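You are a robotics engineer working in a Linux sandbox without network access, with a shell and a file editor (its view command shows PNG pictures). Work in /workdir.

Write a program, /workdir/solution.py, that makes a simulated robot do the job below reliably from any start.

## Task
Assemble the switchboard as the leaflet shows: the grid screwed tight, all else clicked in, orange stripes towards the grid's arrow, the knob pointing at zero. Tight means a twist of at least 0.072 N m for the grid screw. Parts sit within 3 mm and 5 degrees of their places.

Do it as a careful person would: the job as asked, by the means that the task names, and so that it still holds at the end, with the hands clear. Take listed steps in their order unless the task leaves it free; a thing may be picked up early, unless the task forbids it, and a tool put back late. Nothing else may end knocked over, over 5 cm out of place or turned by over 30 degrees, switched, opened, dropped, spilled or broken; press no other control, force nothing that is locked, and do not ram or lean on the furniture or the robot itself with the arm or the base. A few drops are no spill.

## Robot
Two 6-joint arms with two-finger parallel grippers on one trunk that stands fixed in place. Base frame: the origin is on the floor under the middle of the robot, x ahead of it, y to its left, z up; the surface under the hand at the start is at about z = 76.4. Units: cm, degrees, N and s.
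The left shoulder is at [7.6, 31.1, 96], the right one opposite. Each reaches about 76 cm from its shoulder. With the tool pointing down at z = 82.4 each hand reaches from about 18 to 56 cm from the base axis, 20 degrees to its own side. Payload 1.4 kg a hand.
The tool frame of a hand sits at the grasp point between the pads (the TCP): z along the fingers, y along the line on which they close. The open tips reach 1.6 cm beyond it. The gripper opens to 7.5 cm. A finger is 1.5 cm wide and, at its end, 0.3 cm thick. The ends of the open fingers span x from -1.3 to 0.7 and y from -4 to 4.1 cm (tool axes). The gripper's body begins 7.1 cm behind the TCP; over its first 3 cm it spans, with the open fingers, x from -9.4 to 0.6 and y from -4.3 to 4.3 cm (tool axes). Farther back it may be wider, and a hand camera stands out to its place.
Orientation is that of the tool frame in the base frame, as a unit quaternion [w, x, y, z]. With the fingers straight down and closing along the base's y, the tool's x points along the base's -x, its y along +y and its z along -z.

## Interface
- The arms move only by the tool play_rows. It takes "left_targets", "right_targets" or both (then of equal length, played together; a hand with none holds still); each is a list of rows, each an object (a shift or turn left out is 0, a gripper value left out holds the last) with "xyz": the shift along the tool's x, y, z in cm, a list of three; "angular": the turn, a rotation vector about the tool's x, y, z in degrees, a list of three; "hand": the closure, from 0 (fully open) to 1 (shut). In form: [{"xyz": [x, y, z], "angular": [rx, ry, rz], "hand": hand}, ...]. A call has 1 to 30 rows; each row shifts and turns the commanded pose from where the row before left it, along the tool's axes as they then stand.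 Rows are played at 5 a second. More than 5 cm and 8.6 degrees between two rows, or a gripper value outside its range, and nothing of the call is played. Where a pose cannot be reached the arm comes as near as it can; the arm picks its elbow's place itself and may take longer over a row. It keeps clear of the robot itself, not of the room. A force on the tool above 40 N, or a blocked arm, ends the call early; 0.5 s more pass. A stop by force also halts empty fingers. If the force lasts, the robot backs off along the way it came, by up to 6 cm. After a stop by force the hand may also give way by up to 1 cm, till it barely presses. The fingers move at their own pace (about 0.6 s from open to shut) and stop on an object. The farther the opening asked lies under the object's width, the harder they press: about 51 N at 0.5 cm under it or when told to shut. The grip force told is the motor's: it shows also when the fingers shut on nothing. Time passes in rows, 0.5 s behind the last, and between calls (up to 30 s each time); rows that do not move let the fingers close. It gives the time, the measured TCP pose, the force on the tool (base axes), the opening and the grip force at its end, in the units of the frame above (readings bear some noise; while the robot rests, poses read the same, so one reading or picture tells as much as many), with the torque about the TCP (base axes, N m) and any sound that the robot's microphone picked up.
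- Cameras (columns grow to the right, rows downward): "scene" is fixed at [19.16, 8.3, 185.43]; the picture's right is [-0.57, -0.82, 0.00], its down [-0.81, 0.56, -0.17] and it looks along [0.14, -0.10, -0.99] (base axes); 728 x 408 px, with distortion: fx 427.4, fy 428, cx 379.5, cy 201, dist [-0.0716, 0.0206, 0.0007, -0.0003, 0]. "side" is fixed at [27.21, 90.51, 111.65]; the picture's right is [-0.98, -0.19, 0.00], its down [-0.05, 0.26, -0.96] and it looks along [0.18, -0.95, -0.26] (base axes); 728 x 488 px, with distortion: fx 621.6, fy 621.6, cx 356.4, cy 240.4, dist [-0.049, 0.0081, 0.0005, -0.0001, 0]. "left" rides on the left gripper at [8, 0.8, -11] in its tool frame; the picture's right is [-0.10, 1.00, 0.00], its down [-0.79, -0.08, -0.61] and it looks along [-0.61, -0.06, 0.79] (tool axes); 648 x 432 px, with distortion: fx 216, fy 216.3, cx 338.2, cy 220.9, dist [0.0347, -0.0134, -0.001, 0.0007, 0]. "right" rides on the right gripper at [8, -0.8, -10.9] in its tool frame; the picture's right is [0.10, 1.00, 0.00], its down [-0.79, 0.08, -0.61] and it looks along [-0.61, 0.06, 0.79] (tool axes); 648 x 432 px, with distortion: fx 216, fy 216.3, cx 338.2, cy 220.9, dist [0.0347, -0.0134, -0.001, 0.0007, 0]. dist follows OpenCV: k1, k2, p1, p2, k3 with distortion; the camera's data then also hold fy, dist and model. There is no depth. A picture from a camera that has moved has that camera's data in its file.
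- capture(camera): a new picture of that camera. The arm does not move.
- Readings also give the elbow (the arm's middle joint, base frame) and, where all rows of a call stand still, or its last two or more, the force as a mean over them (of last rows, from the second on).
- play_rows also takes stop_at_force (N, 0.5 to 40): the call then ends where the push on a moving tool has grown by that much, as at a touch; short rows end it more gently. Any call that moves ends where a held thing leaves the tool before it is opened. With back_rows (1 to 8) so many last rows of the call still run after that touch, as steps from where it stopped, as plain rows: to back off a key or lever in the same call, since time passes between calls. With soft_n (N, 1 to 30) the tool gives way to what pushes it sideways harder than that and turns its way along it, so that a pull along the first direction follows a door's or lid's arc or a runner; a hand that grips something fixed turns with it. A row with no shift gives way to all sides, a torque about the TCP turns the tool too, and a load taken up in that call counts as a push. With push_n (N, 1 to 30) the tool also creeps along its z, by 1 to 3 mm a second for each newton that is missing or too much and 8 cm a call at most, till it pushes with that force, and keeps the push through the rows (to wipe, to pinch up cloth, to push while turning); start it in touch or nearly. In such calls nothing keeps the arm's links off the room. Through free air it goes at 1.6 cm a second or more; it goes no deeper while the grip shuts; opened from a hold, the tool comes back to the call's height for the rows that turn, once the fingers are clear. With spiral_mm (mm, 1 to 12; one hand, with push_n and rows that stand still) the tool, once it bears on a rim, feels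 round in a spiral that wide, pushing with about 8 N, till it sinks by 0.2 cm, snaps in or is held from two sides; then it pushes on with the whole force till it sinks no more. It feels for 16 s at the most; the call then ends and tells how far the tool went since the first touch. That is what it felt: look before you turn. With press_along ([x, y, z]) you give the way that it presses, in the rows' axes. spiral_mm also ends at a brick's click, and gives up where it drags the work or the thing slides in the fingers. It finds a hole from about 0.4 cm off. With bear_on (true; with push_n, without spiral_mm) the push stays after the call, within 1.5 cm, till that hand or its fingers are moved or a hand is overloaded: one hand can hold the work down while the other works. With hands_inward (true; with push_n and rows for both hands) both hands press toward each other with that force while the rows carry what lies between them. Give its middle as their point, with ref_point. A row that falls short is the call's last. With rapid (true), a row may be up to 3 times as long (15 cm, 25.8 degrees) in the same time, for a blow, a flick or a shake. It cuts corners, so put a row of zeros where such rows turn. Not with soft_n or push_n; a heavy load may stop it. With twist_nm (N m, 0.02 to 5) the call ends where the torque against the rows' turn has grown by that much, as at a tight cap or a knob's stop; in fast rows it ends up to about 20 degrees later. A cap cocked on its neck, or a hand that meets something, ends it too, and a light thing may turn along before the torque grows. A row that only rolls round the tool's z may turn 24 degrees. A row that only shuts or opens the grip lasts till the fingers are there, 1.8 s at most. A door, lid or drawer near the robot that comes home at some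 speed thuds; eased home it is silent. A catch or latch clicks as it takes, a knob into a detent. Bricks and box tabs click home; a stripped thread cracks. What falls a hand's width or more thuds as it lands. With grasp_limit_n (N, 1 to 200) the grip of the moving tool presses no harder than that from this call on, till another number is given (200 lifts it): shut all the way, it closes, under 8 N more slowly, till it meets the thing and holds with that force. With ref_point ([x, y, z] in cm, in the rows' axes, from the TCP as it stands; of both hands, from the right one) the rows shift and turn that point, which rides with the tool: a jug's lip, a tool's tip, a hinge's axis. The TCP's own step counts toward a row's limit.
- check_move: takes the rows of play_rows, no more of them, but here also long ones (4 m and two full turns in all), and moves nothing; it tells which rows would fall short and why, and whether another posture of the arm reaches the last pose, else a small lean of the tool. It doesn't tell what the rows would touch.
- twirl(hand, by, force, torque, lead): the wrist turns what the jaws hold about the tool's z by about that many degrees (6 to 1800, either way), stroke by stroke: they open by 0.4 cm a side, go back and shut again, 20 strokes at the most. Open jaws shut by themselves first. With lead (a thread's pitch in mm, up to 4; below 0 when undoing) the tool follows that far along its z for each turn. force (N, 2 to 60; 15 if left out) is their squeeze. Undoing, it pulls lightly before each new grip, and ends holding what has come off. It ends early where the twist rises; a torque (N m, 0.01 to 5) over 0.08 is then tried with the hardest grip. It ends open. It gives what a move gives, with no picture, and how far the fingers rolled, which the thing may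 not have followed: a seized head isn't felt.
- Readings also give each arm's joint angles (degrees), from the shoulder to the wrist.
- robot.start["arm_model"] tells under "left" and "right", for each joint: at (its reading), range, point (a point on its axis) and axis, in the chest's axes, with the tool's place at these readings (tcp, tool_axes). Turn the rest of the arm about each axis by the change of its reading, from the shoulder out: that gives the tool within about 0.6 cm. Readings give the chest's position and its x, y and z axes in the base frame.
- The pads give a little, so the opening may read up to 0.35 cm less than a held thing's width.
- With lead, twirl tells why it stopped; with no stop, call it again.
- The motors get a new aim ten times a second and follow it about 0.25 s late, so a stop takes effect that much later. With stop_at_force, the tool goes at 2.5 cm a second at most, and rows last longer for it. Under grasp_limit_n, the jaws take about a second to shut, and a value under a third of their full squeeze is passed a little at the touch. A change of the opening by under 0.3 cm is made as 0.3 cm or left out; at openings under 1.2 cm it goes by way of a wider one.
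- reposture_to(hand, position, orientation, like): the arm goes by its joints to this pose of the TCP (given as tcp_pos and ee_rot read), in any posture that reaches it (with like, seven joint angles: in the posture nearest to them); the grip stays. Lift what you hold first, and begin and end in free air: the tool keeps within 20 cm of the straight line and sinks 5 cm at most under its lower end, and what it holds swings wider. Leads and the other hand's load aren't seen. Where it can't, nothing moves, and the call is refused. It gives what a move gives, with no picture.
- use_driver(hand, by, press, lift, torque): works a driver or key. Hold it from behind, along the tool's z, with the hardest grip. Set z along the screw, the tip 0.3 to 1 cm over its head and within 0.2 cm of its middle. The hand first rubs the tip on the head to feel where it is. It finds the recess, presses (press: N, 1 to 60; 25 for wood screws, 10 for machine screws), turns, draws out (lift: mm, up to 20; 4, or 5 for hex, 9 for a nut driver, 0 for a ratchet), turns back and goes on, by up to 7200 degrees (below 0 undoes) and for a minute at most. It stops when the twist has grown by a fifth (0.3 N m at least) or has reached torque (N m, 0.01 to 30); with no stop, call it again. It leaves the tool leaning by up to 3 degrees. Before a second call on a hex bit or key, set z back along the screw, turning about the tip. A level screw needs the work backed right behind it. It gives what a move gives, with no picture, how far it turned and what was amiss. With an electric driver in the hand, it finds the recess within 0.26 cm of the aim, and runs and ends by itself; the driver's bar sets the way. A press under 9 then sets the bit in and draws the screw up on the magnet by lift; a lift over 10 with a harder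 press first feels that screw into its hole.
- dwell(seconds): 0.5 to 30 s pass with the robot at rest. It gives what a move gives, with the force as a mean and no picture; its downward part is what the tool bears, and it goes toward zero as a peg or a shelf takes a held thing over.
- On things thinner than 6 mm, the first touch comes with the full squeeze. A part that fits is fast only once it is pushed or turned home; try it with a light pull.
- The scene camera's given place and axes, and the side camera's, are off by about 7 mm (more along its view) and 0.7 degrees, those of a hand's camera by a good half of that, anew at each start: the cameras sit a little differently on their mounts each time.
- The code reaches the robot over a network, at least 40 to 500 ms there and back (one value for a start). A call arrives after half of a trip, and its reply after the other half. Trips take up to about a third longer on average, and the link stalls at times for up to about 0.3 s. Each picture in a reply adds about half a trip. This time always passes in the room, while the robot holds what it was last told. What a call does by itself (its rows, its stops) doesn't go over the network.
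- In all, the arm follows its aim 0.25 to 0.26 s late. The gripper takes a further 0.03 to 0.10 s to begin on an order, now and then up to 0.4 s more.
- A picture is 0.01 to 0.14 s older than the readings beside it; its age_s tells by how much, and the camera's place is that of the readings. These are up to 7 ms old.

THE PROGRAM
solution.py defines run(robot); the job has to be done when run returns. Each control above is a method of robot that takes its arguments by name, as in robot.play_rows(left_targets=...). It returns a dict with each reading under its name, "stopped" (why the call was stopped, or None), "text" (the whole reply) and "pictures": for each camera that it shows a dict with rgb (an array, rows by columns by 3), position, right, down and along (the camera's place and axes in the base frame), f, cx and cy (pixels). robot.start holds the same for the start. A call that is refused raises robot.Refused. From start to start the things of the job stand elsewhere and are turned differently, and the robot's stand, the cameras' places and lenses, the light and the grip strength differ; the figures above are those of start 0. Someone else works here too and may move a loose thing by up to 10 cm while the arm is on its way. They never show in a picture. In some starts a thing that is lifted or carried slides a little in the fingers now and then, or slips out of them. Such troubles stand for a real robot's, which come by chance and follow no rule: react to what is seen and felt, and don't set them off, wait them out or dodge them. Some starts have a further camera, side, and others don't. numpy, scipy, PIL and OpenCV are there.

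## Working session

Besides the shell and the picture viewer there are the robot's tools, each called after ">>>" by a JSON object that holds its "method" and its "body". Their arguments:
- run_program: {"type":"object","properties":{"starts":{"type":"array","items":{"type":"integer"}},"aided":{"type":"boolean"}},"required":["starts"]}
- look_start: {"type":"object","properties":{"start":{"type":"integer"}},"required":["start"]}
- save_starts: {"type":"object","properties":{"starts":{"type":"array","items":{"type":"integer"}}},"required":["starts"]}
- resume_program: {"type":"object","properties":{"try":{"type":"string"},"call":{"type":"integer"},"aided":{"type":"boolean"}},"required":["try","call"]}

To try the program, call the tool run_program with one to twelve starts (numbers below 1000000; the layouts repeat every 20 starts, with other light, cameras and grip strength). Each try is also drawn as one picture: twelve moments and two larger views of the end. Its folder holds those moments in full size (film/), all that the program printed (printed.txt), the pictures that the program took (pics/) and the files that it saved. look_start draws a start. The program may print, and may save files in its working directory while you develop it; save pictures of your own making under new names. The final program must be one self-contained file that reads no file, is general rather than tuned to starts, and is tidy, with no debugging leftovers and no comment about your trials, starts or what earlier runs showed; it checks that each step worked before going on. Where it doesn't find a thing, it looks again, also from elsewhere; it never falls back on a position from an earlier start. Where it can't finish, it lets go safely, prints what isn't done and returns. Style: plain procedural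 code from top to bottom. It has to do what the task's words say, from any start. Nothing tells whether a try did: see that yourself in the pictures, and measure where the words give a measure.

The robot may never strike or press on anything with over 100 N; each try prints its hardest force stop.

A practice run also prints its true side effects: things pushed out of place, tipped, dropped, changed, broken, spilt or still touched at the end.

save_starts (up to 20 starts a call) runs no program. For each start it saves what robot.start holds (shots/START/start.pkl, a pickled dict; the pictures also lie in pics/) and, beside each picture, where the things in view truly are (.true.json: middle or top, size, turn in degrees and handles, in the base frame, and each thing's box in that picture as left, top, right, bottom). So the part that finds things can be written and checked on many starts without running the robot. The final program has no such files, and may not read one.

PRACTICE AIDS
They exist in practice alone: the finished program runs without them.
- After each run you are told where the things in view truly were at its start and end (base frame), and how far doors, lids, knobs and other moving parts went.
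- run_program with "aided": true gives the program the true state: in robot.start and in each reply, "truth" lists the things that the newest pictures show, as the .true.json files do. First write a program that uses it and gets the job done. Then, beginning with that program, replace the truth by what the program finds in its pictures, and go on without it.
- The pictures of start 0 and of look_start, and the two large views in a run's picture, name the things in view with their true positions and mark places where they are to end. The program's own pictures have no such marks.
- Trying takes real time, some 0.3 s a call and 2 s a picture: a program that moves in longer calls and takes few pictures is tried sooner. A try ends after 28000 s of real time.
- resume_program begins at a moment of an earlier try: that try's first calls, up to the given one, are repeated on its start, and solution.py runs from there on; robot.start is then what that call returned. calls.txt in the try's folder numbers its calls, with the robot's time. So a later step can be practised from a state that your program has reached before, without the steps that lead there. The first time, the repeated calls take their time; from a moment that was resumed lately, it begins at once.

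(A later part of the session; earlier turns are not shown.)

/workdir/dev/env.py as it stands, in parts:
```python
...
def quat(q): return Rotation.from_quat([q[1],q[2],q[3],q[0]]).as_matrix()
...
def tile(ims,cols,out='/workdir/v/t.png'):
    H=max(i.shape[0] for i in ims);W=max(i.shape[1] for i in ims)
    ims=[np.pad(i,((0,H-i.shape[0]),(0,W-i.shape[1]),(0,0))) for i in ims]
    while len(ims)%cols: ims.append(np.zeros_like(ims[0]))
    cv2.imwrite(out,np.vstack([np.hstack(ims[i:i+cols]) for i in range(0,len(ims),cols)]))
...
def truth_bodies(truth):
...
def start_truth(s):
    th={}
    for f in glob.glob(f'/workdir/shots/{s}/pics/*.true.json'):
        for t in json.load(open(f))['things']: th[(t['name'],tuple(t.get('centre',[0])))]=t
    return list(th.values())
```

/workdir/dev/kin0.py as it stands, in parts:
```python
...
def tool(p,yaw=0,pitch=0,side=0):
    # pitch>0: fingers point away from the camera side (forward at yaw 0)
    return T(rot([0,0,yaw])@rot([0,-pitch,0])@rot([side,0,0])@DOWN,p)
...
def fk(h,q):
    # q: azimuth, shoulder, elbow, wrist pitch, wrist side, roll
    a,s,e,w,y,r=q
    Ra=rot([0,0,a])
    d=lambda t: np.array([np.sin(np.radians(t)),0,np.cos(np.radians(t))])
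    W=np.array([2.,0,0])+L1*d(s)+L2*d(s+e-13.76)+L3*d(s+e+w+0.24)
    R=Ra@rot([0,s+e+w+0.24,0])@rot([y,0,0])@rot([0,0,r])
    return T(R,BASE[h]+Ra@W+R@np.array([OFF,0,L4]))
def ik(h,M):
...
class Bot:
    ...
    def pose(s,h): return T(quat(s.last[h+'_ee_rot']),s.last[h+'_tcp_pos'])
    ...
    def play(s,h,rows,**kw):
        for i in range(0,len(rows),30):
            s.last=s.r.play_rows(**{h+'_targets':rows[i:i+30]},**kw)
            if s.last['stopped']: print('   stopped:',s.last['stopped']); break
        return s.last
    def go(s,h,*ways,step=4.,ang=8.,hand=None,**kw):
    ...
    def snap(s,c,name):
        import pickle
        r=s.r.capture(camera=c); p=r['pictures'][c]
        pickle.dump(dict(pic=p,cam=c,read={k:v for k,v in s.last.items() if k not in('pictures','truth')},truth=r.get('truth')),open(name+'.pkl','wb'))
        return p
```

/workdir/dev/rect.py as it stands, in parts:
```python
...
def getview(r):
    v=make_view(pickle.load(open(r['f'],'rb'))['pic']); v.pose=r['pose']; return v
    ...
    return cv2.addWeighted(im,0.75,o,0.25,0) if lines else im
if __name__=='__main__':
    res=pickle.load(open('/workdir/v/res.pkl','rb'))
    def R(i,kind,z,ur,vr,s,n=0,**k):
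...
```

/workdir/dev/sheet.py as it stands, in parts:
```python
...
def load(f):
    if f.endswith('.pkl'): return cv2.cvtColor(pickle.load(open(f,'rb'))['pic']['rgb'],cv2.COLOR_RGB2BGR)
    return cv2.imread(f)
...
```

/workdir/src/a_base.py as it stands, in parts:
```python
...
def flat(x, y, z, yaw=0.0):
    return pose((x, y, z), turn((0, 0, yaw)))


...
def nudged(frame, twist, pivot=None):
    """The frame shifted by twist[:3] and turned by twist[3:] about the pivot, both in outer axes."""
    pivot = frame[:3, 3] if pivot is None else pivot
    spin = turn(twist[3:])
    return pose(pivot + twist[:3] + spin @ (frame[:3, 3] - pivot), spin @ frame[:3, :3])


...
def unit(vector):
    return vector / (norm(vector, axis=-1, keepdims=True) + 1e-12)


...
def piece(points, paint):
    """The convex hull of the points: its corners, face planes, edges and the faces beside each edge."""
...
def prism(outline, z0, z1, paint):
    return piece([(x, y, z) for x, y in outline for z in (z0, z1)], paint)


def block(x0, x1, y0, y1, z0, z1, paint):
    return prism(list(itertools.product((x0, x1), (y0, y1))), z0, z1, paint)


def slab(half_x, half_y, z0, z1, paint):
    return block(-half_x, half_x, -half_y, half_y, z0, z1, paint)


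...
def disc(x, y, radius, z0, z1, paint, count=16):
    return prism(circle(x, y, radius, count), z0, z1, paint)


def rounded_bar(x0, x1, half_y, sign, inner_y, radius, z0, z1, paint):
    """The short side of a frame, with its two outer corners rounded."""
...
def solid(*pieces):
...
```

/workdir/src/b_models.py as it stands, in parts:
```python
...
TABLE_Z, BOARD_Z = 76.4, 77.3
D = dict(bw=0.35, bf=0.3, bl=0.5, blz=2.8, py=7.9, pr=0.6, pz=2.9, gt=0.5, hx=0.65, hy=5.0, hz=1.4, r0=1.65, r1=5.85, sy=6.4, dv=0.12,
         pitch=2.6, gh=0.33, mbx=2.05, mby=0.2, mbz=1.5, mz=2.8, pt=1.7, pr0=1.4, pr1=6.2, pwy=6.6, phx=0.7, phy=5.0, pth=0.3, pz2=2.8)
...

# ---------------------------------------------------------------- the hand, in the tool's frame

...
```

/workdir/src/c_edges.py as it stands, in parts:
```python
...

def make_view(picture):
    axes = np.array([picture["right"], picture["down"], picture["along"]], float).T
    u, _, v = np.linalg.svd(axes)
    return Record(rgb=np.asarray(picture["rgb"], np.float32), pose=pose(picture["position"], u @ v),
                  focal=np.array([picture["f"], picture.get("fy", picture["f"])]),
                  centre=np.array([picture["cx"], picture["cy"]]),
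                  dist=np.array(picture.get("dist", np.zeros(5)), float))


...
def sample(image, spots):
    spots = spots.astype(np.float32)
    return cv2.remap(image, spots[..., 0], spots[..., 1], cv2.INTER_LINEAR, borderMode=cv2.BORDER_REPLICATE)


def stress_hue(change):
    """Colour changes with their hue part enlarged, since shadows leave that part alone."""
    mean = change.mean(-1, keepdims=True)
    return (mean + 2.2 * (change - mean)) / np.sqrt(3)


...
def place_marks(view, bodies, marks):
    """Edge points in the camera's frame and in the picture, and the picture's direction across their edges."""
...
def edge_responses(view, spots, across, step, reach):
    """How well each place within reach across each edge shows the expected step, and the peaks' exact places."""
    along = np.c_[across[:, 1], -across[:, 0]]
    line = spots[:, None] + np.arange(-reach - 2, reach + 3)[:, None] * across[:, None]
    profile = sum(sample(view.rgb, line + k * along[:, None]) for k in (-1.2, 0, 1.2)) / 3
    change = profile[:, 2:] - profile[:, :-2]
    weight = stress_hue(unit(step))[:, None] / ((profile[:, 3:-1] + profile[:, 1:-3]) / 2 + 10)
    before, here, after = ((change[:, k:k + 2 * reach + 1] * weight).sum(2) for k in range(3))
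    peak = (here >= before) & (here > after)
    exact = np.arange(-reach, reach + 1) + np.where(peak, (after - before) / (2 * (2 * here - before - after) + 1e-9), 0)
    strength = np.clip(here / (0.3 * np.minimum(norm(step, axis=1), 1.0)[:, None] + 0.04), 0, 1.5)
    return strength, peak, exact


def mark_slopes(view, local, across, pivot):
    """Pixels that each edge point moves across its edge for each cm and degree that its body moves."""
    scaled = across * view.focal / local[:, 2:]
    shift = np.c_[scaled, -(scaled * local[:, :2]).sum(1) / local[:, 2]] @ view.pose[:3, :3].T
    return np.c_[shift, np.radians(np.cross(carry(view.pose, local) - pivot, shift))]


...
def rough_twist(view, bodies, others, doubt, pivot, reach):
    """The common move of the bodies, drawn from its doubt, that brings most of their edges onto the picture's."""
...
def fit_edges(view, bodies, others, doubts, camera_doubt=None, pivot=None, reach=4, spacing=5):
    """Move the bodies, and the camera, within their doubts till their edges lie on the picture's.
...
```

View /workdir/v/t.png

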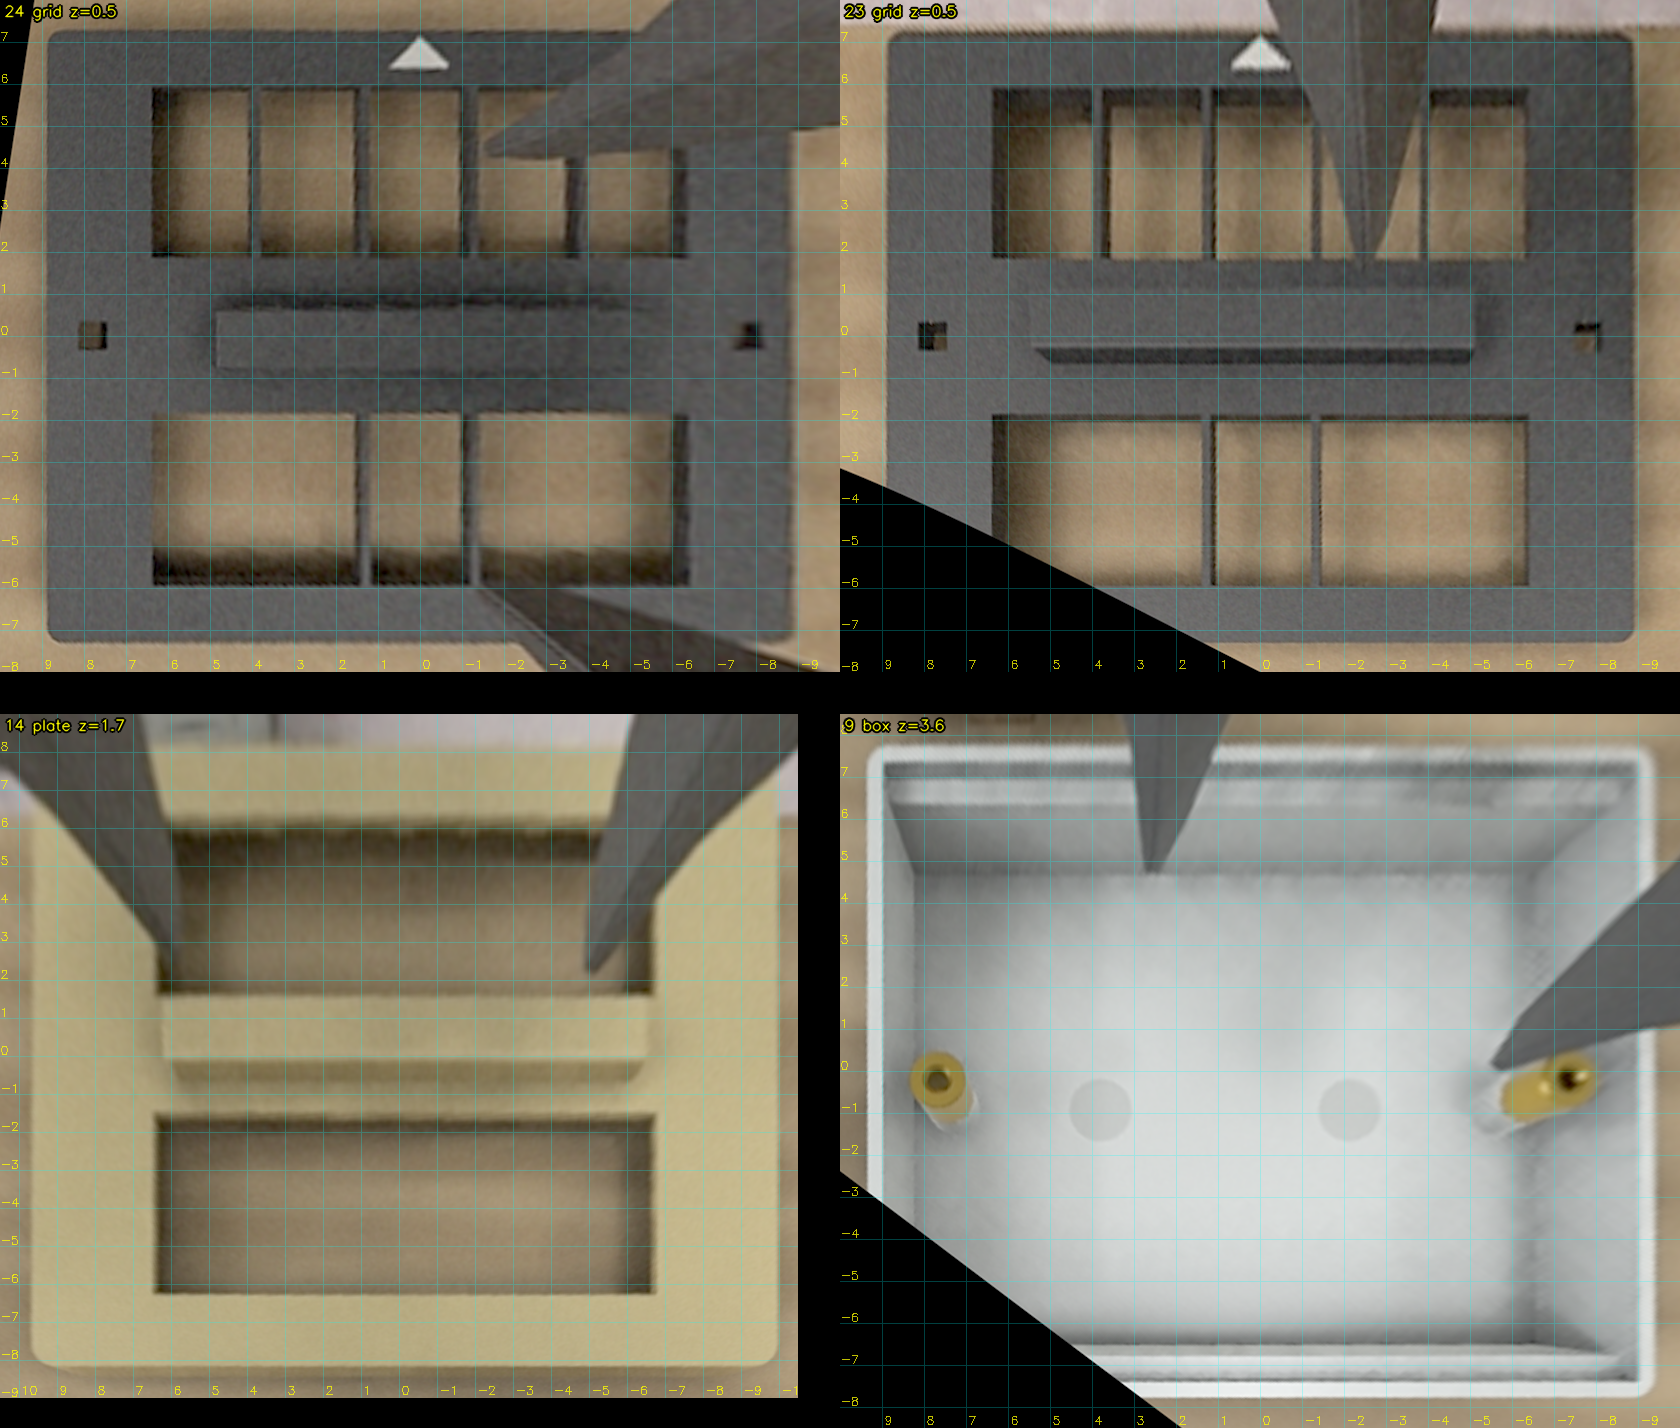

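```bash
cd /workdir; python3 - <<'E'
import re
s=open('src/b_models.py').read()
a=s.index('D = dict('); b=s.index('# ---------------------------------------------------------------- the hand')
s=s[:a]+'''D = dict(bx=7.75, by=9.35, bz=3.6, bw=0.35, bf=0.3, bl=0.6, blz=3.1, py=7.8, pr=0.6, pz=3.1, pz0=1.8, ph=0.3,
         gx=7.3, gy=8.9, gt=0.5, hx=0.65, hy=5.0, hz=1.4, r0=1.88, r1=5.92, sy=6.38, dv=0.12, pitch=2.6, gh=0.33, gpy=7.8, a0=6.35, a1=7.15, ay=0.7,
         mbx=1.98, mby=0.1, mbz=1.5, mz=2.8, mx=2.3, my=1.25, mwy=2.55,
         plx=8.15, ply=9.75, pt=1.7, pr0=1.55, pr1=6.25, pwy=6.55, phx=0.65, phy=6.0, pth=0.3, pz2=2.8,
         rx=2.0, ry=1.05, rz1=3.2, rz0=2.9, ox0=1.0, ox1=1.8, oy=0.8, ot=0.05,
         ix=1.2, iy=0.8, iz=3.1, fx=1.6, fy=0.7, fz=3.2, s0=1.0, s0r=0.4, s1x=-0.9, s1y=0.95, s1r=0.3,
         shr=0.3, shz=3.7, sx0=1.65, sx1=2.15, sy0=0.7, sy1=2.3, kr=1.33, kz=1.58, k0=0.2, k1=1.2, kw=0.12,
         cr=0.45, cz=1.3, cs=0.25, ct=1.6, st0=12.3, st1=14.7, sty0=-11.2, sty1=-2.8, stz=0.6, bdx=17, bdy=38)


def box_shape():
    w, X, Y, Z = D['bw'], D['bx'], D['by'], D['bz']
    pieces = [slab(7.5, 9.1, 0, D['bf'], "white")]
    for s in (-1, 1):
        pieces += [rounded_bar(-X, X, Y, s, Y - w, w, 0, Z, "white"),
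                   block(s * (X - w), s * X, w - Y, Y - w, 0, Z, "white"),
                   block(s * (X - w - D['bl']), s * (X - w), w - Y, Y - w, 0, D['blz'], "white"),
                   disc(0, s * D['py'], D['pr'], D['pz0'], D['pz'], "brass"), disc(0, s * D['py'], D['ph'], D['pz'], D['pz'] + 0.01, "hole")]
    return solid(*pieces)


def grid_shape():
    t, r0, r1, sy, py, h, X, Y = D['gt'], D['r0'], D['r1'], D['sy'], D['gpy'], D['gh'], D['gx'], D['gy']
    pieces = [slab(r0, sy, 0, t, "black"), slab(D['hx'], D['hy'], t, D['hz'], "black"),
              prism([(D['a0'], D['ay']), (D['a0'], -D['ay']), (D['a1'], 0)], t, t + 0.02, "white")]
    for s in (-1, 1):
        pieces += [rounded_bar(-X, X, Y, s, py + h, 0.4, 0, t, "black"),
                   block(s * r1, s * X, -sy, sy, 0, t, "black"),
                   block(-X, X, s * sy, s * (py - h), 0, t, "black"),
                   block(h, X, s * (py - h), s * (py + h), 0, t, "black"),
                   block(-X, -h, s * (py - h), s * (py + h), 0, t, "black")]
    for row, y in ((1, -1.5), (1, -0.5), (1, 0.5), (1, 1.5), (-1, -0.5), (-1, 0.5)):
        pieces.append(block(row * r0, row * r1, y * D['pitch'] - D['dv'], y * D['pitch'] + D['dv'], 0, t, "black"))
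    return solid(*pieces)


def plate_shape():
    t, r0, r1, wy, X, Y = D['pt'], D['pr0'], D['pr1'], D['pwy'], D['plx'], D['ply']
    u = t - D['pth']
    pieces = [slab(r0, wy, u, t, "gold"), slab(D['phx'], D['phy'], t, D['pz2'], "gold")]
    for s in (-1, 1):
        pieces += [rounded_bar(-X, X, Y, s, 9.0, 0.7, 0, t, "gold"),
                   block(s * 7.8, s * X, -9, 9, 0, t, "gold"),
                   block(s * r1, s * 7.8, -wy, wy, u, t, "gold"), block(-7.8, 7.8, s * wy, s * 9, u, t, "gold")]
    return solid(*pieces)


def module_shape(half_y, paint, *details):
    return solid(slab(D['mbx'], half_y - D['mby'], 0, D['mbz'], "slate"), slab(D['mx'], half_y, D['mbz'], D['mz'], paint), *details)


def make_shapes():
    z = D['mz']
    top = lambda x: D['rz0'] + (D['rz1'] - D['rz0']) * (x + D['rx']) / (2 * D['rx'])
    return dict(
        table=solid(block(-60, 150, -150, 150, -5, 0, "cloth")),
        board=solid(slab(D['bdx'], D['bdy'], -0.9, 0, "wood"), block(D['st0'], D['st1'], D['sty0'], D['sty1'], 0, D['stz'], "wood")),
        box=box_shape(), grid=grid_shape(), plate=plate_shape(),
        rocker=module_shape(D['my'], "white", piece([(x, y, h) for y in (-D['ry'], D['ry']) for x in (-D['rx'], D['rx']) for h in (z - 0.2, top(x))], "white"),
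                            piece([(x, y, top(x) + d) for y in (-D['oy'], D['oy']) for x in (D['ox0'], D['ox1']) for d in (0, D['ot'])], "orange")),
        indicator=module_shape(D['my'], "white", slab(D['ix'], D['iy'], z, D['iz'], "red")),
        fuse=module_shape(D['my'], "black", slab(D['fx'], D['fy'], z, D['fz'], "black")),
        socket=module_shape(D['mwy'], "white", disc(D['s0'], 0, D['s0r'], z, z + 0.01, "hole"), *[disc(D['s1x'], s * D['s1y'], D['s1r'], z, z + 0.01, "hole") for s in (-1, 1)]),
        regulator=module_shape(D['mwy'], "grey", disc(0, 0, D['shr'], z, D['shz'], "grey"), *[block(D['sx0'], D['sx1'], s * D['sy0'], s * D['sy1'], z, z + 0.03, "orange") for s in (-1, 1)]),
        knob=solid(disc(0, 0, D['kr'], 0, D['kz'], "black", 24), block(D['k0'], D['k1'], -D['kw'], D['kw'], D['kz'], D['kz'] + 0.02, "white")),
        screw=solid(disc(0, 0, D['cr'], D['cz'], D['ct'], "steel"), disc(0, 0, D['cs'], 0, D['cz'], "steel")),
    )


SHAPES = make_shapes()


'''+s[b:]
open('src/b_models.py','w').write(s)
E
cat > solution.py <<'E'
import sys,time; sys.path.insert(0,'/workdir/dev')
from kin0 import *
def run(robot):
    sys.stdout=open('log.txt','w',buffering=1)
    t0=time.time(); print('wall',t0)
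    b=Bot(robot)
    tr=robot.start['truth']
    get=lambda n:[np.array(t['centre']) for t in tr if t['name'].startswith(n)]
    box=get('surface box')[0]; box[2]=0
    n=[0]; rng=np.random.default_rng(int(box[0]*10))
    def look(h,p,yaw=0,pitch=0,side=0,name=None):
        M=tool(p,yaw,pitch,side); q=ik(h,M)
        if q is None: return False
        q0=ik(h,b.pose(h)); 
        cam=M@[9.5,0,-11,1]; W=M@[-4.4,0,-12,1]
        if cam[0]<22 or W[0]<25 or p[0]<24: return False
        A=b.pose(h); ways=[]
        if q0 is not None:
            k=int(np.abs(q-q0).max()/15)+1
            ways=[fk(h,q0+(q-q0)*i/k) for i in range(1,k)]
            for w in ways: w[2,3]=max(w[2,3],min(A[2,3],p[2]))
        b.go(h,*ways,M,step=4.8,ang=8.4); b.snap(h,f'{n[0]:02d}{h}'); n[0]+=1
        return True
    b.go('left',tool([28,40,98])); b.snap('left','fl_open'); b.snap('right','fr_open')
    R='right'
    b.go(R,tool([32,-28,96]))
    b.snap('scene','scene')
    for nm in ('red','black','three','fan','regulator knob'):
        for c in get(nm)[:1]:
            k=0
            for yaw in rng.permutation([-90,-45,0,45,90,120]):
                d=np.array([np.cos(np.radians(yaw)),np.sin(np.radians(yaw)),0])
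                p=c+d*rng.uniform(1,6); p[2]=84
                k+=look(R,p,yaw,rng.uniform(-8,15))
                if k==3: break
    for x,y,z,yaw,pi in ((18,-7,84,20,25),(22,-8,82,20,35),(23,-12,82,0,35),(21,-4,82,45,35),(0,-8,86,60,0)):
        look(R,box+[x,y,z],yaw,pi) or look(R,box+[x,y,z],yaw,pi+12)
    b.go(R,tool([28,-40,98]))
    L='left'
    b.go(L,tool([34,25,94]))
    k=0
    for i in range(200):
        k+=look(L,box+[rng.uniform(-3,14),rng.uniform(0,30),rng.uniform(85,92)],rng.uniform(-120,70),rng.uniform(-10,35),rng.uniform(-20,20))
        if k==12: break
    b.go(L,tool([34,20,94]))
    b.go(L,tool([40,6,96],0))
    look(R,np.array([34,-8,88.]),70,35)
    b.snap('side','side_a')
    b.play(L,[{'hand':1}]); b.play(R,[{'hand':1}]); b.snap('left','fl_shut'); b.snap('right','fr_shut')
    b.snap('side','side_b')
    b.play(L,[{'hand':0.5}]);b.play(R,[{'hand':0.5}]); b.snap('left','fl_half'); b.snap('right','fr_half')
    print('wall',time.time(),time.time()-t0)
E
```

```text
(no output)
```

>>> {"method": "run_program", "body": {"starts": [1,5,8,10,16,19], "aided": true}}

```text
start 1: the program ran to its end; ended at 116 s after 79 calls; force stops 0; side effects: none; picture: runs/006_start1/film.png
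truly, at the start (base frame, cm): surface box middle [39.5, 7.0, 79.1], turned -90.0 degrees; module grid middle [53.0, 31.5, 78.8], turned -90.0 degrees; grid screw middle [63.3, 3.8, 76.7], turned 156.0 degrees; grid screw middle [58.5, -2.2, 78.1], turned -90.0 degrees; rocker switch module middle [38.0, 22.0, 79.0], turned -90.0 degrees; rocker switch module middle [38.0, 27.8, 79.0], turned -90.0 degrees; rocker switch module middle [38.0, 33.6, 79.0], turned -90.0 degrees; rocker switch module middle [38.0, 39.4, 79.0], turned -90.0 degrees; red indicator module middle [39.6, -28.4, 78.5], turned -123.0 degrees; black fuse module middle [26.7, -20.5, 78.2], turned -180.0 degrees; three-pin module middle [24.6, -12.2, 77.8], turned 7.0 degrees; fan regulator module middle [41.2, -22.0, 79.1], turned -90.0 degrees; regulator knob middle [41.0, -10.5, 78.1], turned -90.0 degrees; face plate middle [53.5, -18.5, 78.7], turned -90.0 degrees; switchboard kit board middle [45.0, 7.0, 77.2], turned -90.0 degrees; cross screwdriver middle [52.5, 7.0, 78.8], turned -90.0 degrees
truly, at the end (base frame, cm): surface box middle [36.3, 6.9, 79.1], turned -98.0 degrees; module grid middle [53.0, 31.5, 78.8], turned -90.0 degrees; grid screw middle [63.3, 3.8, 76.7], turned 156.0 degrees; grid screw middle [58.5, -2.2, 78.1], turned -90.0 degrees; rocker switch module middle [38.0, 22.0, 79.0], turned -90.0 degrees; rocker switch module middle [38.0, 27.8, 79.0], turned -90.0 degrees; rocker switch module middle [38.0, 33.6, 79.0], turned -90.0 degrees; rocker switch module middle [38.0, 39.4, 79.0], turned -90.0 degrees; red indicator module middle [39.6, -28.4, 78.5], turned -123.0 degrees; black fuse module middle [26.7, -20.5, 78.2], turned -180.0 degrees; three-pin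 module middle [24.6, -12.2, 77.8], turned 7.0 degrees; fan regulator module middle [41.2, -22.0, 79.1], turned -90.0 degrees; regulator knob middle [41.0, -10.5, 78.1], turned -90.0 degrees; face plate middle [53.5, -18.5, 78.7], turned -90.0 degrees; switchboard kit board middle [45.0, 7.0, 77.2], turned -90.0 degrees; cross screwdriver middle [52.5, 7.0, 78.8], turned -90.0 degrees
truly, parts that move: right tool box catch turns from 0 (shut) to 100 (open) degrees: 0 at the start, 0 to 0 on the way, 0 at the end

start 5: the program ran to its end; ended at 132 s after 81 calls; force stops 0; side effects: none; picture: runs/006_start5/film.png
truly, at the start (base frame, cm): surface box middle [39.5, -13.0, 79.1], turned -90.0 degrees; module grid middle [53.0, 11.5, 78.8], turned -90.0 degrees; grid screw middle [58.7, -14.8, 77.6], turned -9.0 degrees; grid screw middle [58.5, -22.2, 78.1], turned -90.0 degrees; rocker switch module middle [38.0, 2.0, 79.0], turned -90.0 degrees; rocker switch module middle [38.0, 7.8, 79.0], turned -90.0 degrees; rocker switch module middle [38.0, 13.6, 79.0], turned -90.0 degrees; rocker switch module middle [38.0, 19.4, 79.0], turned -90.0 degrees; red indicator module middle [25.9, -28.3, 78.0], turned 166.0 degrees; black fuse module middle [26.1, -43.2, 77.6], turned 167.0 degrees; three-pin module middle [33.5, -42.0, 78.7], turned -90.0 degrees; fan regulator module middle [41.2, -42.0, 79.1], turned -90.0 degrees; regulator knob middle [41.8, -27.3, 78.1], turned 19.0 degrees; face plate middle [53.5, -38.5, 78.7], turned -90.0 degrees; switchboard kit board middle [45.0, -13.0, 77.2], turned -90.0 degrees; cross screwdriver middle [52.5, -13.1, 78.8], turned -90.0 degrees
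truly, at the end (base frame, cm): surface box middle [39.5, -13.0, 79.1], turned -90.0 degrees; module grid middle [53.0, 11.5, 78.8], turned -90.0 degrees; grid screw middle [58.7, -14.8, 77.6], turned -9.0 degrees; grid screw middle [58.5, -22.2, 78.1], turned -90.0 degrees; rocker switch module middle [38.0, 2.0, 79.0], turned -90.0 degrees; rocker switch module middle [38.0, 7.8, 79.0], turned -90.0 degrees; rocker switch module middle [38.0, 13.6, 79.0], turned -90.0 degrees; rocker switch module middle [38.0, 19.4, 79.0], turned -90.0 degrees; red indicator module middle [25.9, -28.3, 78.0], turned 166.0 degrees; black fuse module middle [26.1, -43.2, 77.6], turned 167.0 degrees; three-pin module middle [33.5, -42.0, 78.7], turned -90.0 degrees; fan regulator module middle [41.2, -42.0, 79.1], turned -90.0 degrees; regulator knob middle [41.8, -27.3, 78.1], turned 19.0 degrees; face plate middle [53.5, -38.5, 78.7], turned -90.0 degrees; switchboard kit board middle [45.0, -13.0, 77.2], turned -90.0 degrees; cross screwdriver middle [52.5, -13.1, 78.8], turned -90.0 degrees

start 8: the program ran to its end; ended at 120 s after 85 calls; force stops 0; side effects: none; picture: runs/006_start8/film.png
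truly, at the start (base frame, cm): surface box middle [39.5, -13.0, 79.1], turned -90.0 degrees; module grid middle [53.0, 11.5, 78.8], turned -90.0 degrees; grid screw middle [63.0, -14.7, 77.2], turned -21.0 degrees; grid screw middle [63.8, -21.9, 77.1], turned 79.0 degrees; rocker switch module middle [38.0, 2.0, 79.0], turned -90.0 degrees; rocker switch module middle [38.0, 7.8, 79.0], turned -90.0 degrees; rocker switch module middle [38.0, 13.6, 79.0], turned -90.0 degrees; rocker switch module middle [38.0, 19.4, 79.0], turned -90.0 degrees; red indicator module middle [34.0, -33.6, 78.5], turned 139.0 degrees; black fuse module middle [34.1, -43.8, 78.5], turned -16.0 degrees; three-pin module middle [25.7, -40.1, 78.3], turned -59.0 degrees; fan regulator module middle [41.2, -42.0, 79.1], turned -90.0 degrees; regulator knob middle [40.1, -32.8, 78.1], turned 34.0 degrees; face plate middle [53.5, -38.5, 78.7], turned -90.0 degrees; switchboard kit board middle [45.0, -13.0, 77.2], turned -90.0 degrees; cross screwdriver middle [52.5, -13.1, 78.8], turned -90.0 degrees
truly, at the end (base frame, cm): surface box middle [39.5, -13.0, 79.1], turned -90.0 degrees; module grid middle [53.0, 11.5, 78.8], turned -90.0 degrees; grid screw middle [63.0, -14.7, 77.2], turned -21.0 degrees; grid screw middle [63.8, -21.9, 77.1], turned 79.0 degrees; rocker switch module middle [38.0, 2.0, 79.0], turned -90.0 degrees; rocker switch module middle [38.0, 7.8, 79.0], turned -90.0 degrees; rocker switch module middle [38.0, 13.6, 79.0], turned -90.0 degrees; rocker switch module middle [38.0, 19.4, 79.0], turned -90.0 degrees; red indicator module middle [34.0, -33.6, 78.5], turned 139.0 degrees; black fuse module middle [34.1, -43.8, 78.5], turned -16.0 degrees; three-pin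 module middle [25.7, -40.1, 78.3], turned -59.0 degrees; fan regulator module middle [41.2, -42.0, 79.1], turned -90.0 degrees; regulator knob middle [40.1, -32.8, 78.1], turned 34.0 degrees; face plate middle [53.5, -38.5, 78.7], turned -90.0 degrees; switchboard kit board middle [45.0, -13.0, 77.2], turned -90.0 degrees; cross screwdriver middle [52.5, -13.1, 78.8], turned -90.0 degrees

start 10: the program ran to its end; ended at 134 s after 85 calls; force stops 0; side effects: none; picture: runs/006_start10/film.png
truly, at the start (base frame, cm): surface box middle [39.5, -13.0, 79.1], turned -90.0 degrees; module grid middle [53.0, 11.5, 78.8], turned -90.0 degrees; grid screw middle [63.7, -19.5, 77.1], turned -1.0 degrees; grid screw middle [61.7, -26.9, 77.6], turned 37.0 degrees; rocker switch module middle [38.0, 2.0, 79.0], turned -90.0 degrees; rocker switch module middle [38.0, 7.8, 79.0], turned -90.0 degrees; rocker switch module middle [38.0, 13.6, 79.0], turned -90.0 degrees; rocker switch module middle [38.0, 19.4, 79.0], turned -90.0 degrees; red indicator module middle [29.8, -26.9, 78.5], turned 171.0 degrees; black fuse module middle [29.4, -35.1, 78.5], turned -56.0 degrees; three-pin module middle [32.6, -43.9, 78.7], turned -104.0 degrees; fan regulator module middle [41.2, -45.8, 79.1], turned -74.0 degrees; regulator knob middle [41.0, -30.5, 78.1], turned -90.0 degrees; face plate middle [53.5, -38.5, 78.7], turned -90.0 degrees; switchboard kit board middle [45.0, -13.0, 77.2], turned -90.0 degrees; cross screwdriver middle [52.5, -13.1, 78.8], turned -90.0 degrees
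truly, at the end (base frame, cm): surface box middle [39.5, -13.0, 79.1], turned -90.0 degrees; module grid middle [53.0, 11.5, 78.8], turned -90.0 degrees; grid screw middle [63.7, -19.5, 77.1], turned -1.0 degrees; grid screw middle [61.7, -26.9, 77.6], turned 37.0 degrees; rocker switch module middle [38.0, 2.0, 79.0], turned -90.0 degrees; rocker switch module middle [38.0, 7.8, 79.0], turned -90.0 degrees; rocker switch module middle [38.0, 13.6, 79.0], turned -90.0 degrees; rocker switch module middle [38.0, 19.4, 79.0], turned -90.0 degrees; red indicator module middle [29.8, -26.9, 78.5], turned 171.0 degrees; black fuse module middle [29.4, -35.1, 78.5], turned -56.0 degrees; three-pin module middle [32.6, -43.9, 78.7], turned -104.0 degrees; fan regulator module middle [41.2, -45.8, 79.1], turned -74.0 degrees; regulator knob middle [41.0, -30.5, 78.1], turned -90.0 degrees; face plate middle [53.5, -38.5, 78.7], turned -90.0 degrees; switchboard kit board middle [45.0, -13.0, 77.2], turned -90.0 degrees; cross screwdriver middle [52.5, -13.1, 78.8], turned -90.0 degrees

start 16: the program ran to its end; ended at 96 s after 73 calls; force stops 0; side effects: none; picture: runs/006_start16/film.png
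truly, at the start (base frame, cm): surface box middle [33.0, -11.7, 79.1], turned -87.0 degrees; module grid middle [45.1, 13.5, 78.8], turned -87.0 degrees; grid screw middle [55.8, -21.6, 77.6], turned 64.0 degrees; grid screw middle [52.2, -24.1, 77.6], turned -132.0 degrees; rocker switch module middle [30.6, 3.2, 79.0], turned -87.0 degrees; rocker switch module middle [30.3, 8.9, 79.0], turned -87.0 degrees; rocker switch module middle [30.0, 14.7, 79.0], turned -87.0 degrees; rocker switch module middle [29.7, 20.5, 79.0], turned -87.0 degrees; red indicator module middle [20.7, -32.5, 78.1], turned -158.0 degrees; black fuse module middle [31.1, -28.0, 78.5], turned -1.0 degrees; three-pin module middle [24.1, -42.8, 78.7], turned 54.0 degrees; fan regulator module middle [36.3, -40.6, 79.1], turned -87.0 degrees; regulator knob middle [35.0, -33.8, 78.1], turned 3.0 degrees; face plate middle [48.4, -36.4, 78.7], turned -87.0 degrees; switchboard kit board middle [38.5, -11.4, 77.2], turned -87.0 degrees; cross screwdriver middle [46.0, -11.0, 78.8], turned -86.0 degrees
truly, at the end (base frame, cm): surface box middle [33.0, -11.7, 79.1], turned -87.0 degrees; module grid middle [45.1, 13.5, 78.8], turned -87.0 degrees; grid screw middle [55.8, -21.6, 77.6], turned 64.0 degrees; grid screw middle [52.2, -24.1, 77.6], turned -132.0 degrees; rocker switch module middle [30.6, 3.2, 79.0], turned -87.0 degrees; rocker switch module middle [30.3, 8.9, 79.0], turned -87.0 degrees; rocker switch module middle [30.0, 14.7, 79.0], turned -87.0 degrees; rocker switch module middle [29.7, 20.5, 79.0], turned -87.0 degrees; red indicator module middle [20.7, -32.5, 78.1], turned -158.0 degrees; black fuse module middle [31.1, -28.0, 78.5], turned -1.0 degrees; three-pin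 module middle [24.1, -42.8, 78.7], turned 54.0 degrees; fan regulator module middle [36.3, -40.6, 79.1], turned -87.0 degrees; regulator knob middle [35.0, -33.8, 78.1], turned 3.0 degrees; face plate middle [48.4, -36.4, 78.7], turned -87.0 degrees; switchboard kit board middle [38.5, -11.4, 77.2], turned -87.0 degrees; cross screwdriver middle [46.0, -11.0, 78.8], turned -86.0 degrees

start 19: the program ran to its end; ended at 128 s after 75 calls; force stops 0; side effects: none; picture: runs/006_start19/film.png
truly, at the start (base frame, cm): surface box middle [33.2, 7.7, 79.1], turned -88.0 degrees; module grid middle [46.0, 32.6, 78.8], turned -88.0 degrees; grid screw middle [56.4, 3.6, 77.2], turned 74.0 degrees; grid screw middle [57.7, -1.9, 76.7], turned -49.0 degrees; rocker switch module middle [31.3, 22.7, 79.0], turned -88.0 degrees; rocker switch module middle [31.1, 28.5, 79.0], turned -88.0 degrees; rocker switch module middle [31.0, 34.3, 79.0], turned -88.0 degrees; rocker switch module middle [30.8, 40.1, 79.0], turned -88.0 degrees; red indicator module middle [19.1, -22.4, 77.9], turned 172.0 degrees; black fuse module middle [34.8, -18.4, 78.5], turned 40.0 degrees; three-pin module middle [30.8, -28.3, 78.7], turned -16.0 degrees; fan regulator module middle [34.6, -10.4, 79.1], turned 24.0 degrees; regulator knob middle [26.5, -6.5, 78.1], turned 44.0 degrees; face plate middle [47.9, -17.4, 78.7], turned -88.0 degrees; switchboard kit board middle [38.7, 7.9, 77.2], turned -88.0 degrees; cross screwdriver middle [46.2, 8.0, 78.8], turned -88.0 degrees
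truly, at the end (base frame, cm): surface box middle [32.2, 7.7, 79.1], turned -91.0 degrees; module grid middle [46.0, 32.6, 78.8], turned -88.0 degrees; grid screw middle [56.4, 3.6, 77.2], turned 74.0 degrees; grid screw middle [57.7, -1.9, 76.7], turned -49.0 degrees; rocker switch module middle [31.3, 22.7, 79.0], turned -88.0 degrees; rocker switch module middle [31.1, 28.5, 79.0], turned -88.0 degrees; rocker switch module middle [31.0, 34.3, 79.0], turned -88.0 degrees; rocker switch module middle [30.8, 40.1, 79.0], turned -88.0 degrees; red indicator module middle [19.1, -22.4, 77.9], turned 172.0 degrees; black fuse module middle [34.8, -18.4, 78.5], turned 40.0 degrees; three-pin module middle [30.8, -28.3, 78.7], turned -16.0 degrees; fan regulator module middle [34.6, -10.4, 79.1], turned 24.0 degrees; regulator knob middle [26.5, -6.5, 78.1], turned 44.0 degrees; face plate middle [47.9, -17.4, 78.7], turned -88.0 degrees; cross screwdriver middle [46.2, 8.0, 78.8], turned -88.0 degrees; switchboard kit board middle [38.7, 7.9, 77.2], turned -88.0 degrees
truly, parts that move: right tool box catch turns from 0 (shut) to 100 (open) degrees: 0 at the start, 0 to 0 on the way, 0 at the end
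```

```bash
cd /workdir; grep wall runs/005*/log.txt; grep -c stopped runs/005*/log.txt
```

```text
grep: runs/005*/log.txt: No such file or directory
grep: runs/005*/log.txt: No such file or directory
```

```bash
cd /workdir/dev; grep wall ../runs/006*/log.txt | grep -v ":wall [0-9.]*$"; cat > t2.py <<'E'
from env import *
from rect import getview
def others(v,mount,w=7.5):
    t=v.pose@inv(mount)
    return [Record(shape=PALM,pose=t),Record(shape=FINGERS[0],pose=t@flat(0,w/2,0)),Record(shape=FINGERS[1],pose=t@flat(0,-w/2,0)),Record(shape=SHAPES['table'],pose=flat(0,0,TABLE_Z))]
if __name__=='__main__':
  res=[]
  for run in sorted(glob.glob('/workdir/runs/00[46]_start*')):
    s=int(run.split('start')[1])
    for f in sorted(glob.glob(f'{run}/*.pkl')):
        nm=os.path.basename(f)
        if nm[0] in 'fs': continue
        d=pickle.load(open(f,'rb')); h=d['cam']; v=make_view(d['pic'])
        th={(t['name'],tuple(t['centre'])) if t['name'].startswith(('rocker','grid s')) else t['name']:t for t in start_truth(s)+d['truth']}
        A=truth_bodies(th.values())
        B=[b for b in A if b.tilt<5 and b.kind!='screw']
        tool=pose(d['read'][h+'_tcp_pos'],quat(d['read'][h+'_ee_rot'])); mount=inv(tool)@v.pose
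        for reach,k in ((35,1),(12,0.4)):
            tw=rough_twist(v,B,others(v,mount),k*np.array([.6,.6,.6,3,3,3]),tool[:3,3],reach)
            v.pose=inv(nudged(np.eye(4),tw,tool[:3,3]))@v.pose
        n,sh=fit_edges(v,B,others(v,mount),[np.array([.04,.04,.02,.05,.05,.3])*(0.3 if b.kind=='board' else 1) for b in B],np.array([.6,.6,.6,3,3,3]),tool[:3,3],5)
        q=(n*sh).sum()/max(n.sum(),1)
        if q<0.65 or n.sum()<200: print(f[-25:],n.sum(),round(q,2))
        if n.sum()<100: continue
        cov=inv(v.fit.normal)[-6:,-6:]; cov=v.fit.roots[-1]@cov@v.fit.roots[-1].T
        res.append(dict(f=f,s=s,h=h,pose=v.pose,bodies=[(b.kind,b.pose) for b in B],mount=mount,tool=tool,q=q,n=n.sum(),cov=cov,read=d['read'],rest=[(b.kind,b.pose,b.tilt) for b in A if not any(b is c for c in B)]))
  pickle.dump(res,open('/workdir/v/res.pkl','wb')); print(len(res))
E
python3 t2.py
cat > ba.py <<'E'
from env import *
from rect import getview
from t2 import others
from scipy.spatial import cKDTree
import env
def dense(shape,step=0.02):
    P=[];W=[]
    for a,b in shape.edges:
        n=int(norm(b-a)/step)+2; P.append(np.linspace(a,b,n)); W.append(np.tile(unit(b-a),(n,1)))
    return np.vstack(P),np.vstack(W)
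def feat(P,W):
    return np.c_[P,0.3*W**2,0.3*W*np.roll(W,1,1)]
def adjust(items,names,rounds=2,reach=3,prior=0.1):
    # items: (view, bodies, others, doubts, camdoubt, pivot)
    for rd in range(rounds):
        env.SHAPES.update(make_shapes()); trees={}
        for p in names:
            D[p]+=0.01; S=make_shapes(); D[p]-=0.01
            for k in S:
                if S[k].corners.shape!=SHAPES[k].corners.shape or np.abs(np.sort(S[k].corners,0)-np.sort(SHAPES[k].corners,0)).max()>1e-6:
                    P,W=dense(S[k],0.1); trees[p,k]=(cKDTree(feat(P,W)),P,W)
        H=np.eye(len(names))/prior**2; g=np.zeros(len(names)); tot=0; fo=0
        for v,B,O,doubts,cd,piv in items:
            for b in B: b.shape=SHAPES[b.kind]
            n,sh=fit_edges(v,B,O,doubts,cd,piv,reach,3)
            if n.sum()<20: continue
            F=v.fit; m=F.marks; local,sp,ac=place_marks(v,B,m); tot+=n.sum(); fo+=(n*sh).sum()
            st,pk,ex=edge_responses(v,sp,ac,m.step,reach); ch=(pk*st/(1+(ex/reach)**2)).argmax(1); r=np.arange(len(ch))
            miss=ex[r,ch]; w=np.minimum((pk*st)[r,ch],1)**2/(1+(miss/(reach/3))**2)**2
            sl=mark_slopes(v,local,ac,np.zeros(3))[:,:3]; J=np.zeros((len(sp),len(names)))
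            for i,b in enumerate(B):
                me=np.flatnonzero(m.body==i)
                if not len(me): continue
                for j,p in enumerate(names):
                    if (p,b.kind) not in trees: continue
                    T,P,W=trees[p,b.kind]; _,ix=T.query(feat(m.point[me],m.way[me])); d=P[ix]-m.point[me]; d-=W[ix]*(d*W[ix]).sum(1)[:,None]
                    d[norm(d,axis=1)>0.021]=0
                    J[me,j]=((d/0.01)@b.pose[:3,:3].T*sl[me]).sum(1)
            A=F.slopes; N=A.T@(A*w[:,None])+np.eye(A.shape[1]); C=A.T@(J*w[:,None])
            H+=J.T@(J*w[:,None])-C.T@np.linalg.solve(N,C); g+=J.T@(w*miss)-C.T@np.linalg.solve(N,A.T@(w*miss))
        d=np.linalg.solve(H,g); sd=np.sqrt(np.diag(inv(H)))
        for p,x in zip(names,d): D[p]+=x
        print('share',round(fo/tot,3))
    print(', '.join(f'{p}={D[p]:.3f}'+(f'(±{s:.2f})' if s>0.01 else '') for p,s in zip(names,sd)))
if __name__=='__main__':
    res=pickle.load(open('/workdir/v/res.pkl','rb')); items=[]
    for r in res:
        if r['q']<0.65: continue
        v=getview(r); B=[Record(kind=k,pose=p,shape=SHAPES[k]) for k,p in r['bodies']]
        items.append((v,B,others(v,r['mount']),[np.array([.04,.04,.01,.03,.03,.3])*(0.3 if b.kind=='board' else 1) for b in B],np.array([.6,.6,.6,3,3,3]),r['tool'][:3,3]))
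    names=[p for p in D if p not in('ix','iy','iz','fx','fy','fz','cr','cz','cs','ct','bdx','bdy','ot')]
    adjust(items[::2],names,2,5); adjust(items[1::2],names,2,3); pickle.dump(D,open('/workdir/v/D.pkl','wb'))
E
time python3 ba.py
```

```text
../runs/006_start1/log.txt:wall 1798439672.8735666 189.5544958114624
../runs/006_start10/log.txt:wall 1798439718.349473 207.6148202419281
../runs/006_start16/log.txt:wall 1798439644.143236 159.87342405319214
../runs/006_start19/log.txt:wall 1798439685.0363822 200.9971513748169
../runs/006_start5/log.txt:wall 1798439712.159269 202.6219961643219
../runs/006_start8/log.txt:wall 1798439680.06011 195.82777905464172
uns/004_start4/left11.pkl 182 0.82
ns/004_start4/right14.pkl 440 0.61
ns/004_start4/right15.pkl 712 0.63
ns/006_start1/12right.pkl 538 0.47
ns/006_start1/13right.pkl 365 0.52
ns/006_start1/14right.pkl 368 0.59
ns/006_start1/15right.pkl 342 0.58
s/006_start10/18right.pkl 447 0.55
s/006_start19/00right.pkl 588 0.64
ns/006_start5/00right.pkl 656 0.55
ns/006_start5/01right.pkl 551 0.35
ns/006_start5/14right.pkl 376 0.64
ns/006_start5/30right.pkl 729 0.54
ns/006_start8/09right.pkl 596 0.64
ns/006_start8/17right.pkl 386 0.6
221
share 0.808
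share 0.858
bx=7.767, by=9.362, bz=3.623, bw=0.379, bf=0.316, bl=0.579, blz=3.089, py=7.800, pr=0.653, pz=3.086, pz0=1.630(±0.01), ph=0.248, gx=7.311, gy=8.919, gt=0.519, hx=0.659, hy=4.970, hz=1.272, r0=1.860, r1=5.955, sy=6.407, dv=0.092, pitch=2.606, gh=0.332, gpy=7.825, a0=6.386(±0.01), a1=7.171(±0.03), ay=0.773(±0.03), mbx=1.993, mby=0.133, mbz=1.411, mz=2.723, mx=2.296, my=1.242, mwy=2.556, plx=8.192, ply=9.766, pt=1.744, pr0=1.623, pr1=6.273, pwy=6.538, phx=0.725, phy=5.942, pth=0.380, pz2=2.617, rx=2.003, ry=1.061, rz1=3.300, rz0=2.742, ox0=1.196, ox1=1.796, oy=0.753, s0=1.048, s0r=0.364, s1x=-0.883, s1y=0.978, s1r=0.255, shr=0.287, shz=3.582(±0.01), sx0=1.680, sx1=2.156, sy0=0.711, sy1=2.220, kr=1.328, kz=1.480, k0=0.216(±0.01), k1=1.161(±0.02), kw=0.111, st0=12.306, st1=14.837(±0.02), sty0=-11.028(±0.01), sty1=-3.031(±0.01), stz=0.556
share 0.866
share 0.873
bx=7.772, by=9.363, bz=3.620, bw=0.382, bf=0.312(±0.01), bl=0.576, blz=3.080, py=7.801, pr=0.657, pz=3.081, pz0=1.620(±0.01), ph=0.242, gx=7.321, gy=8.925, gt=0.510, hx=0.655, hy=4.972, hz=1.258, r0=1.861, r1=5.966, sy=6.415, dv=0.093, pitch=2.608, gh=0.334, gpy=7.829, a0=6.402(±0.01), a1=7.163(±0.03), ay=0.776(±0.04), mbx=2.001, mby=0.129, mbz=1.371, mz=2.684, mx=2.301, my=1.245, mwy=2.559, plx=8.188, ply=9.768, pt=1.740, pr0=1.582, pr1=6.286, pwy=6.543, phx=0.724, phy=5.927, pth=0.517, pz2=2.588, rx=2.007, ry=1.066, rz1=3.261, rz0=2.712, ox0=1.204, ox1=1.798, oy=0.751, s0=1.052, s0r=0.365, s1x=-0.882, s1y=0.978, s1r=0.256, shr=0.288, shz=3.537(±0.02), sx0=1.691, sx1=2.158, sy0=0.714, sy1=2.222, kr=1.346, kz=1.391, k0=0.210(±0.01), k1=1.161(±0.01), kw=0.109, st0=12.308, st1=14.865(±0.02), sty0=-11.000, sty1=-3.062(±0.01), stz=0.555
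real	1m20.918s
user	1m16.518s
sys	0m3.183s
```

```bash
cd /workdir/dev; python3 - <<'E'
s=open('/workdir/src/c_edges.py').read()
s=s.replace('''    profile = sum(sample(view.rgb, line + k * along[:, None]) for k in (-1.2, 0, 1.2)) / 3
    change = profile[:, 2:] - profile[:, :-2]
    weight = stress_hue(unit(step))[:, None] / ((profile[:, 3:-1] + profile[:, 1:-3]) / 2 + 10)
''','''    profile = (sum(sample(view.rgb, line + k * along[:, None]) for k in (-1.2, 0, 1.2)) / 3 + 10) ** GAMMA
    change = profile[:, 2:] - profile[:, :-2]
    weight = stress_hue(unit(step))[:, None] / ((profile[:, 3:-1] + profile[:, 1:-3]) * GAMMA / 2)
''').replace("def make_view(picture):","GAMMA = 1.0\n\n\ndef make_view(picture):")
open('/workdir/src/c_edges.py','w').write(s)
E
cat > t3.py <<'E'
from ba import *
D.update(pickle.load(open('/workdir/v/D.pkl','rb')))
res=pickle.load(open('/workdir/v/res.pkl','rb'))
names='bx by bz bw gx gy gt r0 r1 sy dv pitch gh gpy mbx mby mbz mz mx my mwy plx ply kr kz hz pt pz2'.split()
for G in (1.0,1.6,2.3):
    env.GAMMA=G; items=[]
    for r in res[::3]:
        if r['q']<0.65: continue
        v=getview(r); B=[Record(kind=k,pose=p,shape=SHAPES[k]) for k,p in r['bodies']]
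        items.append((v,B,others(v,r['mount']),[np.array([.04,.04,.01,.03,.03,.3])*(0.3 if b.kind=='board' else 1) for b in B],np.array([.6,.6,.6,3,3,3]),r['tool'][:3,3]))
    adjust(items,names,2,3)
    m=np.concatenate([it[0].fit.miss[it[0].fit.sure>0.5] for it in items]); print(G,'median miss',np.median(np.abs(m)),len(m))
E
python3 t3.py
```

```text
share 0.876
share 0.879
bx=7.771, by=9.365, bz=3.619, bw=0.379, gx=7.323, gy=8.932, gt=0.506, r0=1.862, r1=5.968, sy=6.419, dv=0.097, pitch=2.610, gh=0.337, gpy=7.833, mbx=2.003, mby=0.125, mbz=1.368, mz=2.680, mx=2.302, my=1.244, mwy=2.562, plx=8.182, ply=9.766, kr=1.349, kz=1.357, hz=1.250, pt=1.736, pz2=2.592
1.0 median miss 0.11559157481843743 76394
share 0.868
share 0.872
bx=7.764, by=9.364, bz=3.616, bw=0.366, gx=7.320, gy=8.930, gt=0.525, r0=1.862, r1=5.958, sy=6.415, dv=0.101, pitch=2.609, gh=0.341, gpy=7.826, mbx=2.007, mby=0.114, mbz=1.381, mz=2.685, mx=2.293, my=1.234, mwy=2.554, plx=8.174, ply=9.762, kr=1.358, kz=1.367, hz=1.271, pt=1.751, pz2=2.609
1.6 median miss 0.10820662243655677 76024
share 0.857
share 0.862
bx=7.755, by=9.359, bz=3.612, bw=0.353, gx=7.314, gy=8.925, gt=0.552, r0=1.862, r1=5.945, sy=6.409, dv=0.106, pitch=2.607, gh=0.345, gpy=7.817, mbx=2.012, mby=0.101, mbz=1.396, mz=2.692, mx=2.283, my=1.223, mwy=2.544, plx=8.167, ply=9.760, kr=1.365, kz=1.393, hz=1.300, pt=1.771, pz2=2.629
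2.3 median miss 0.1135254486315628 75259
```

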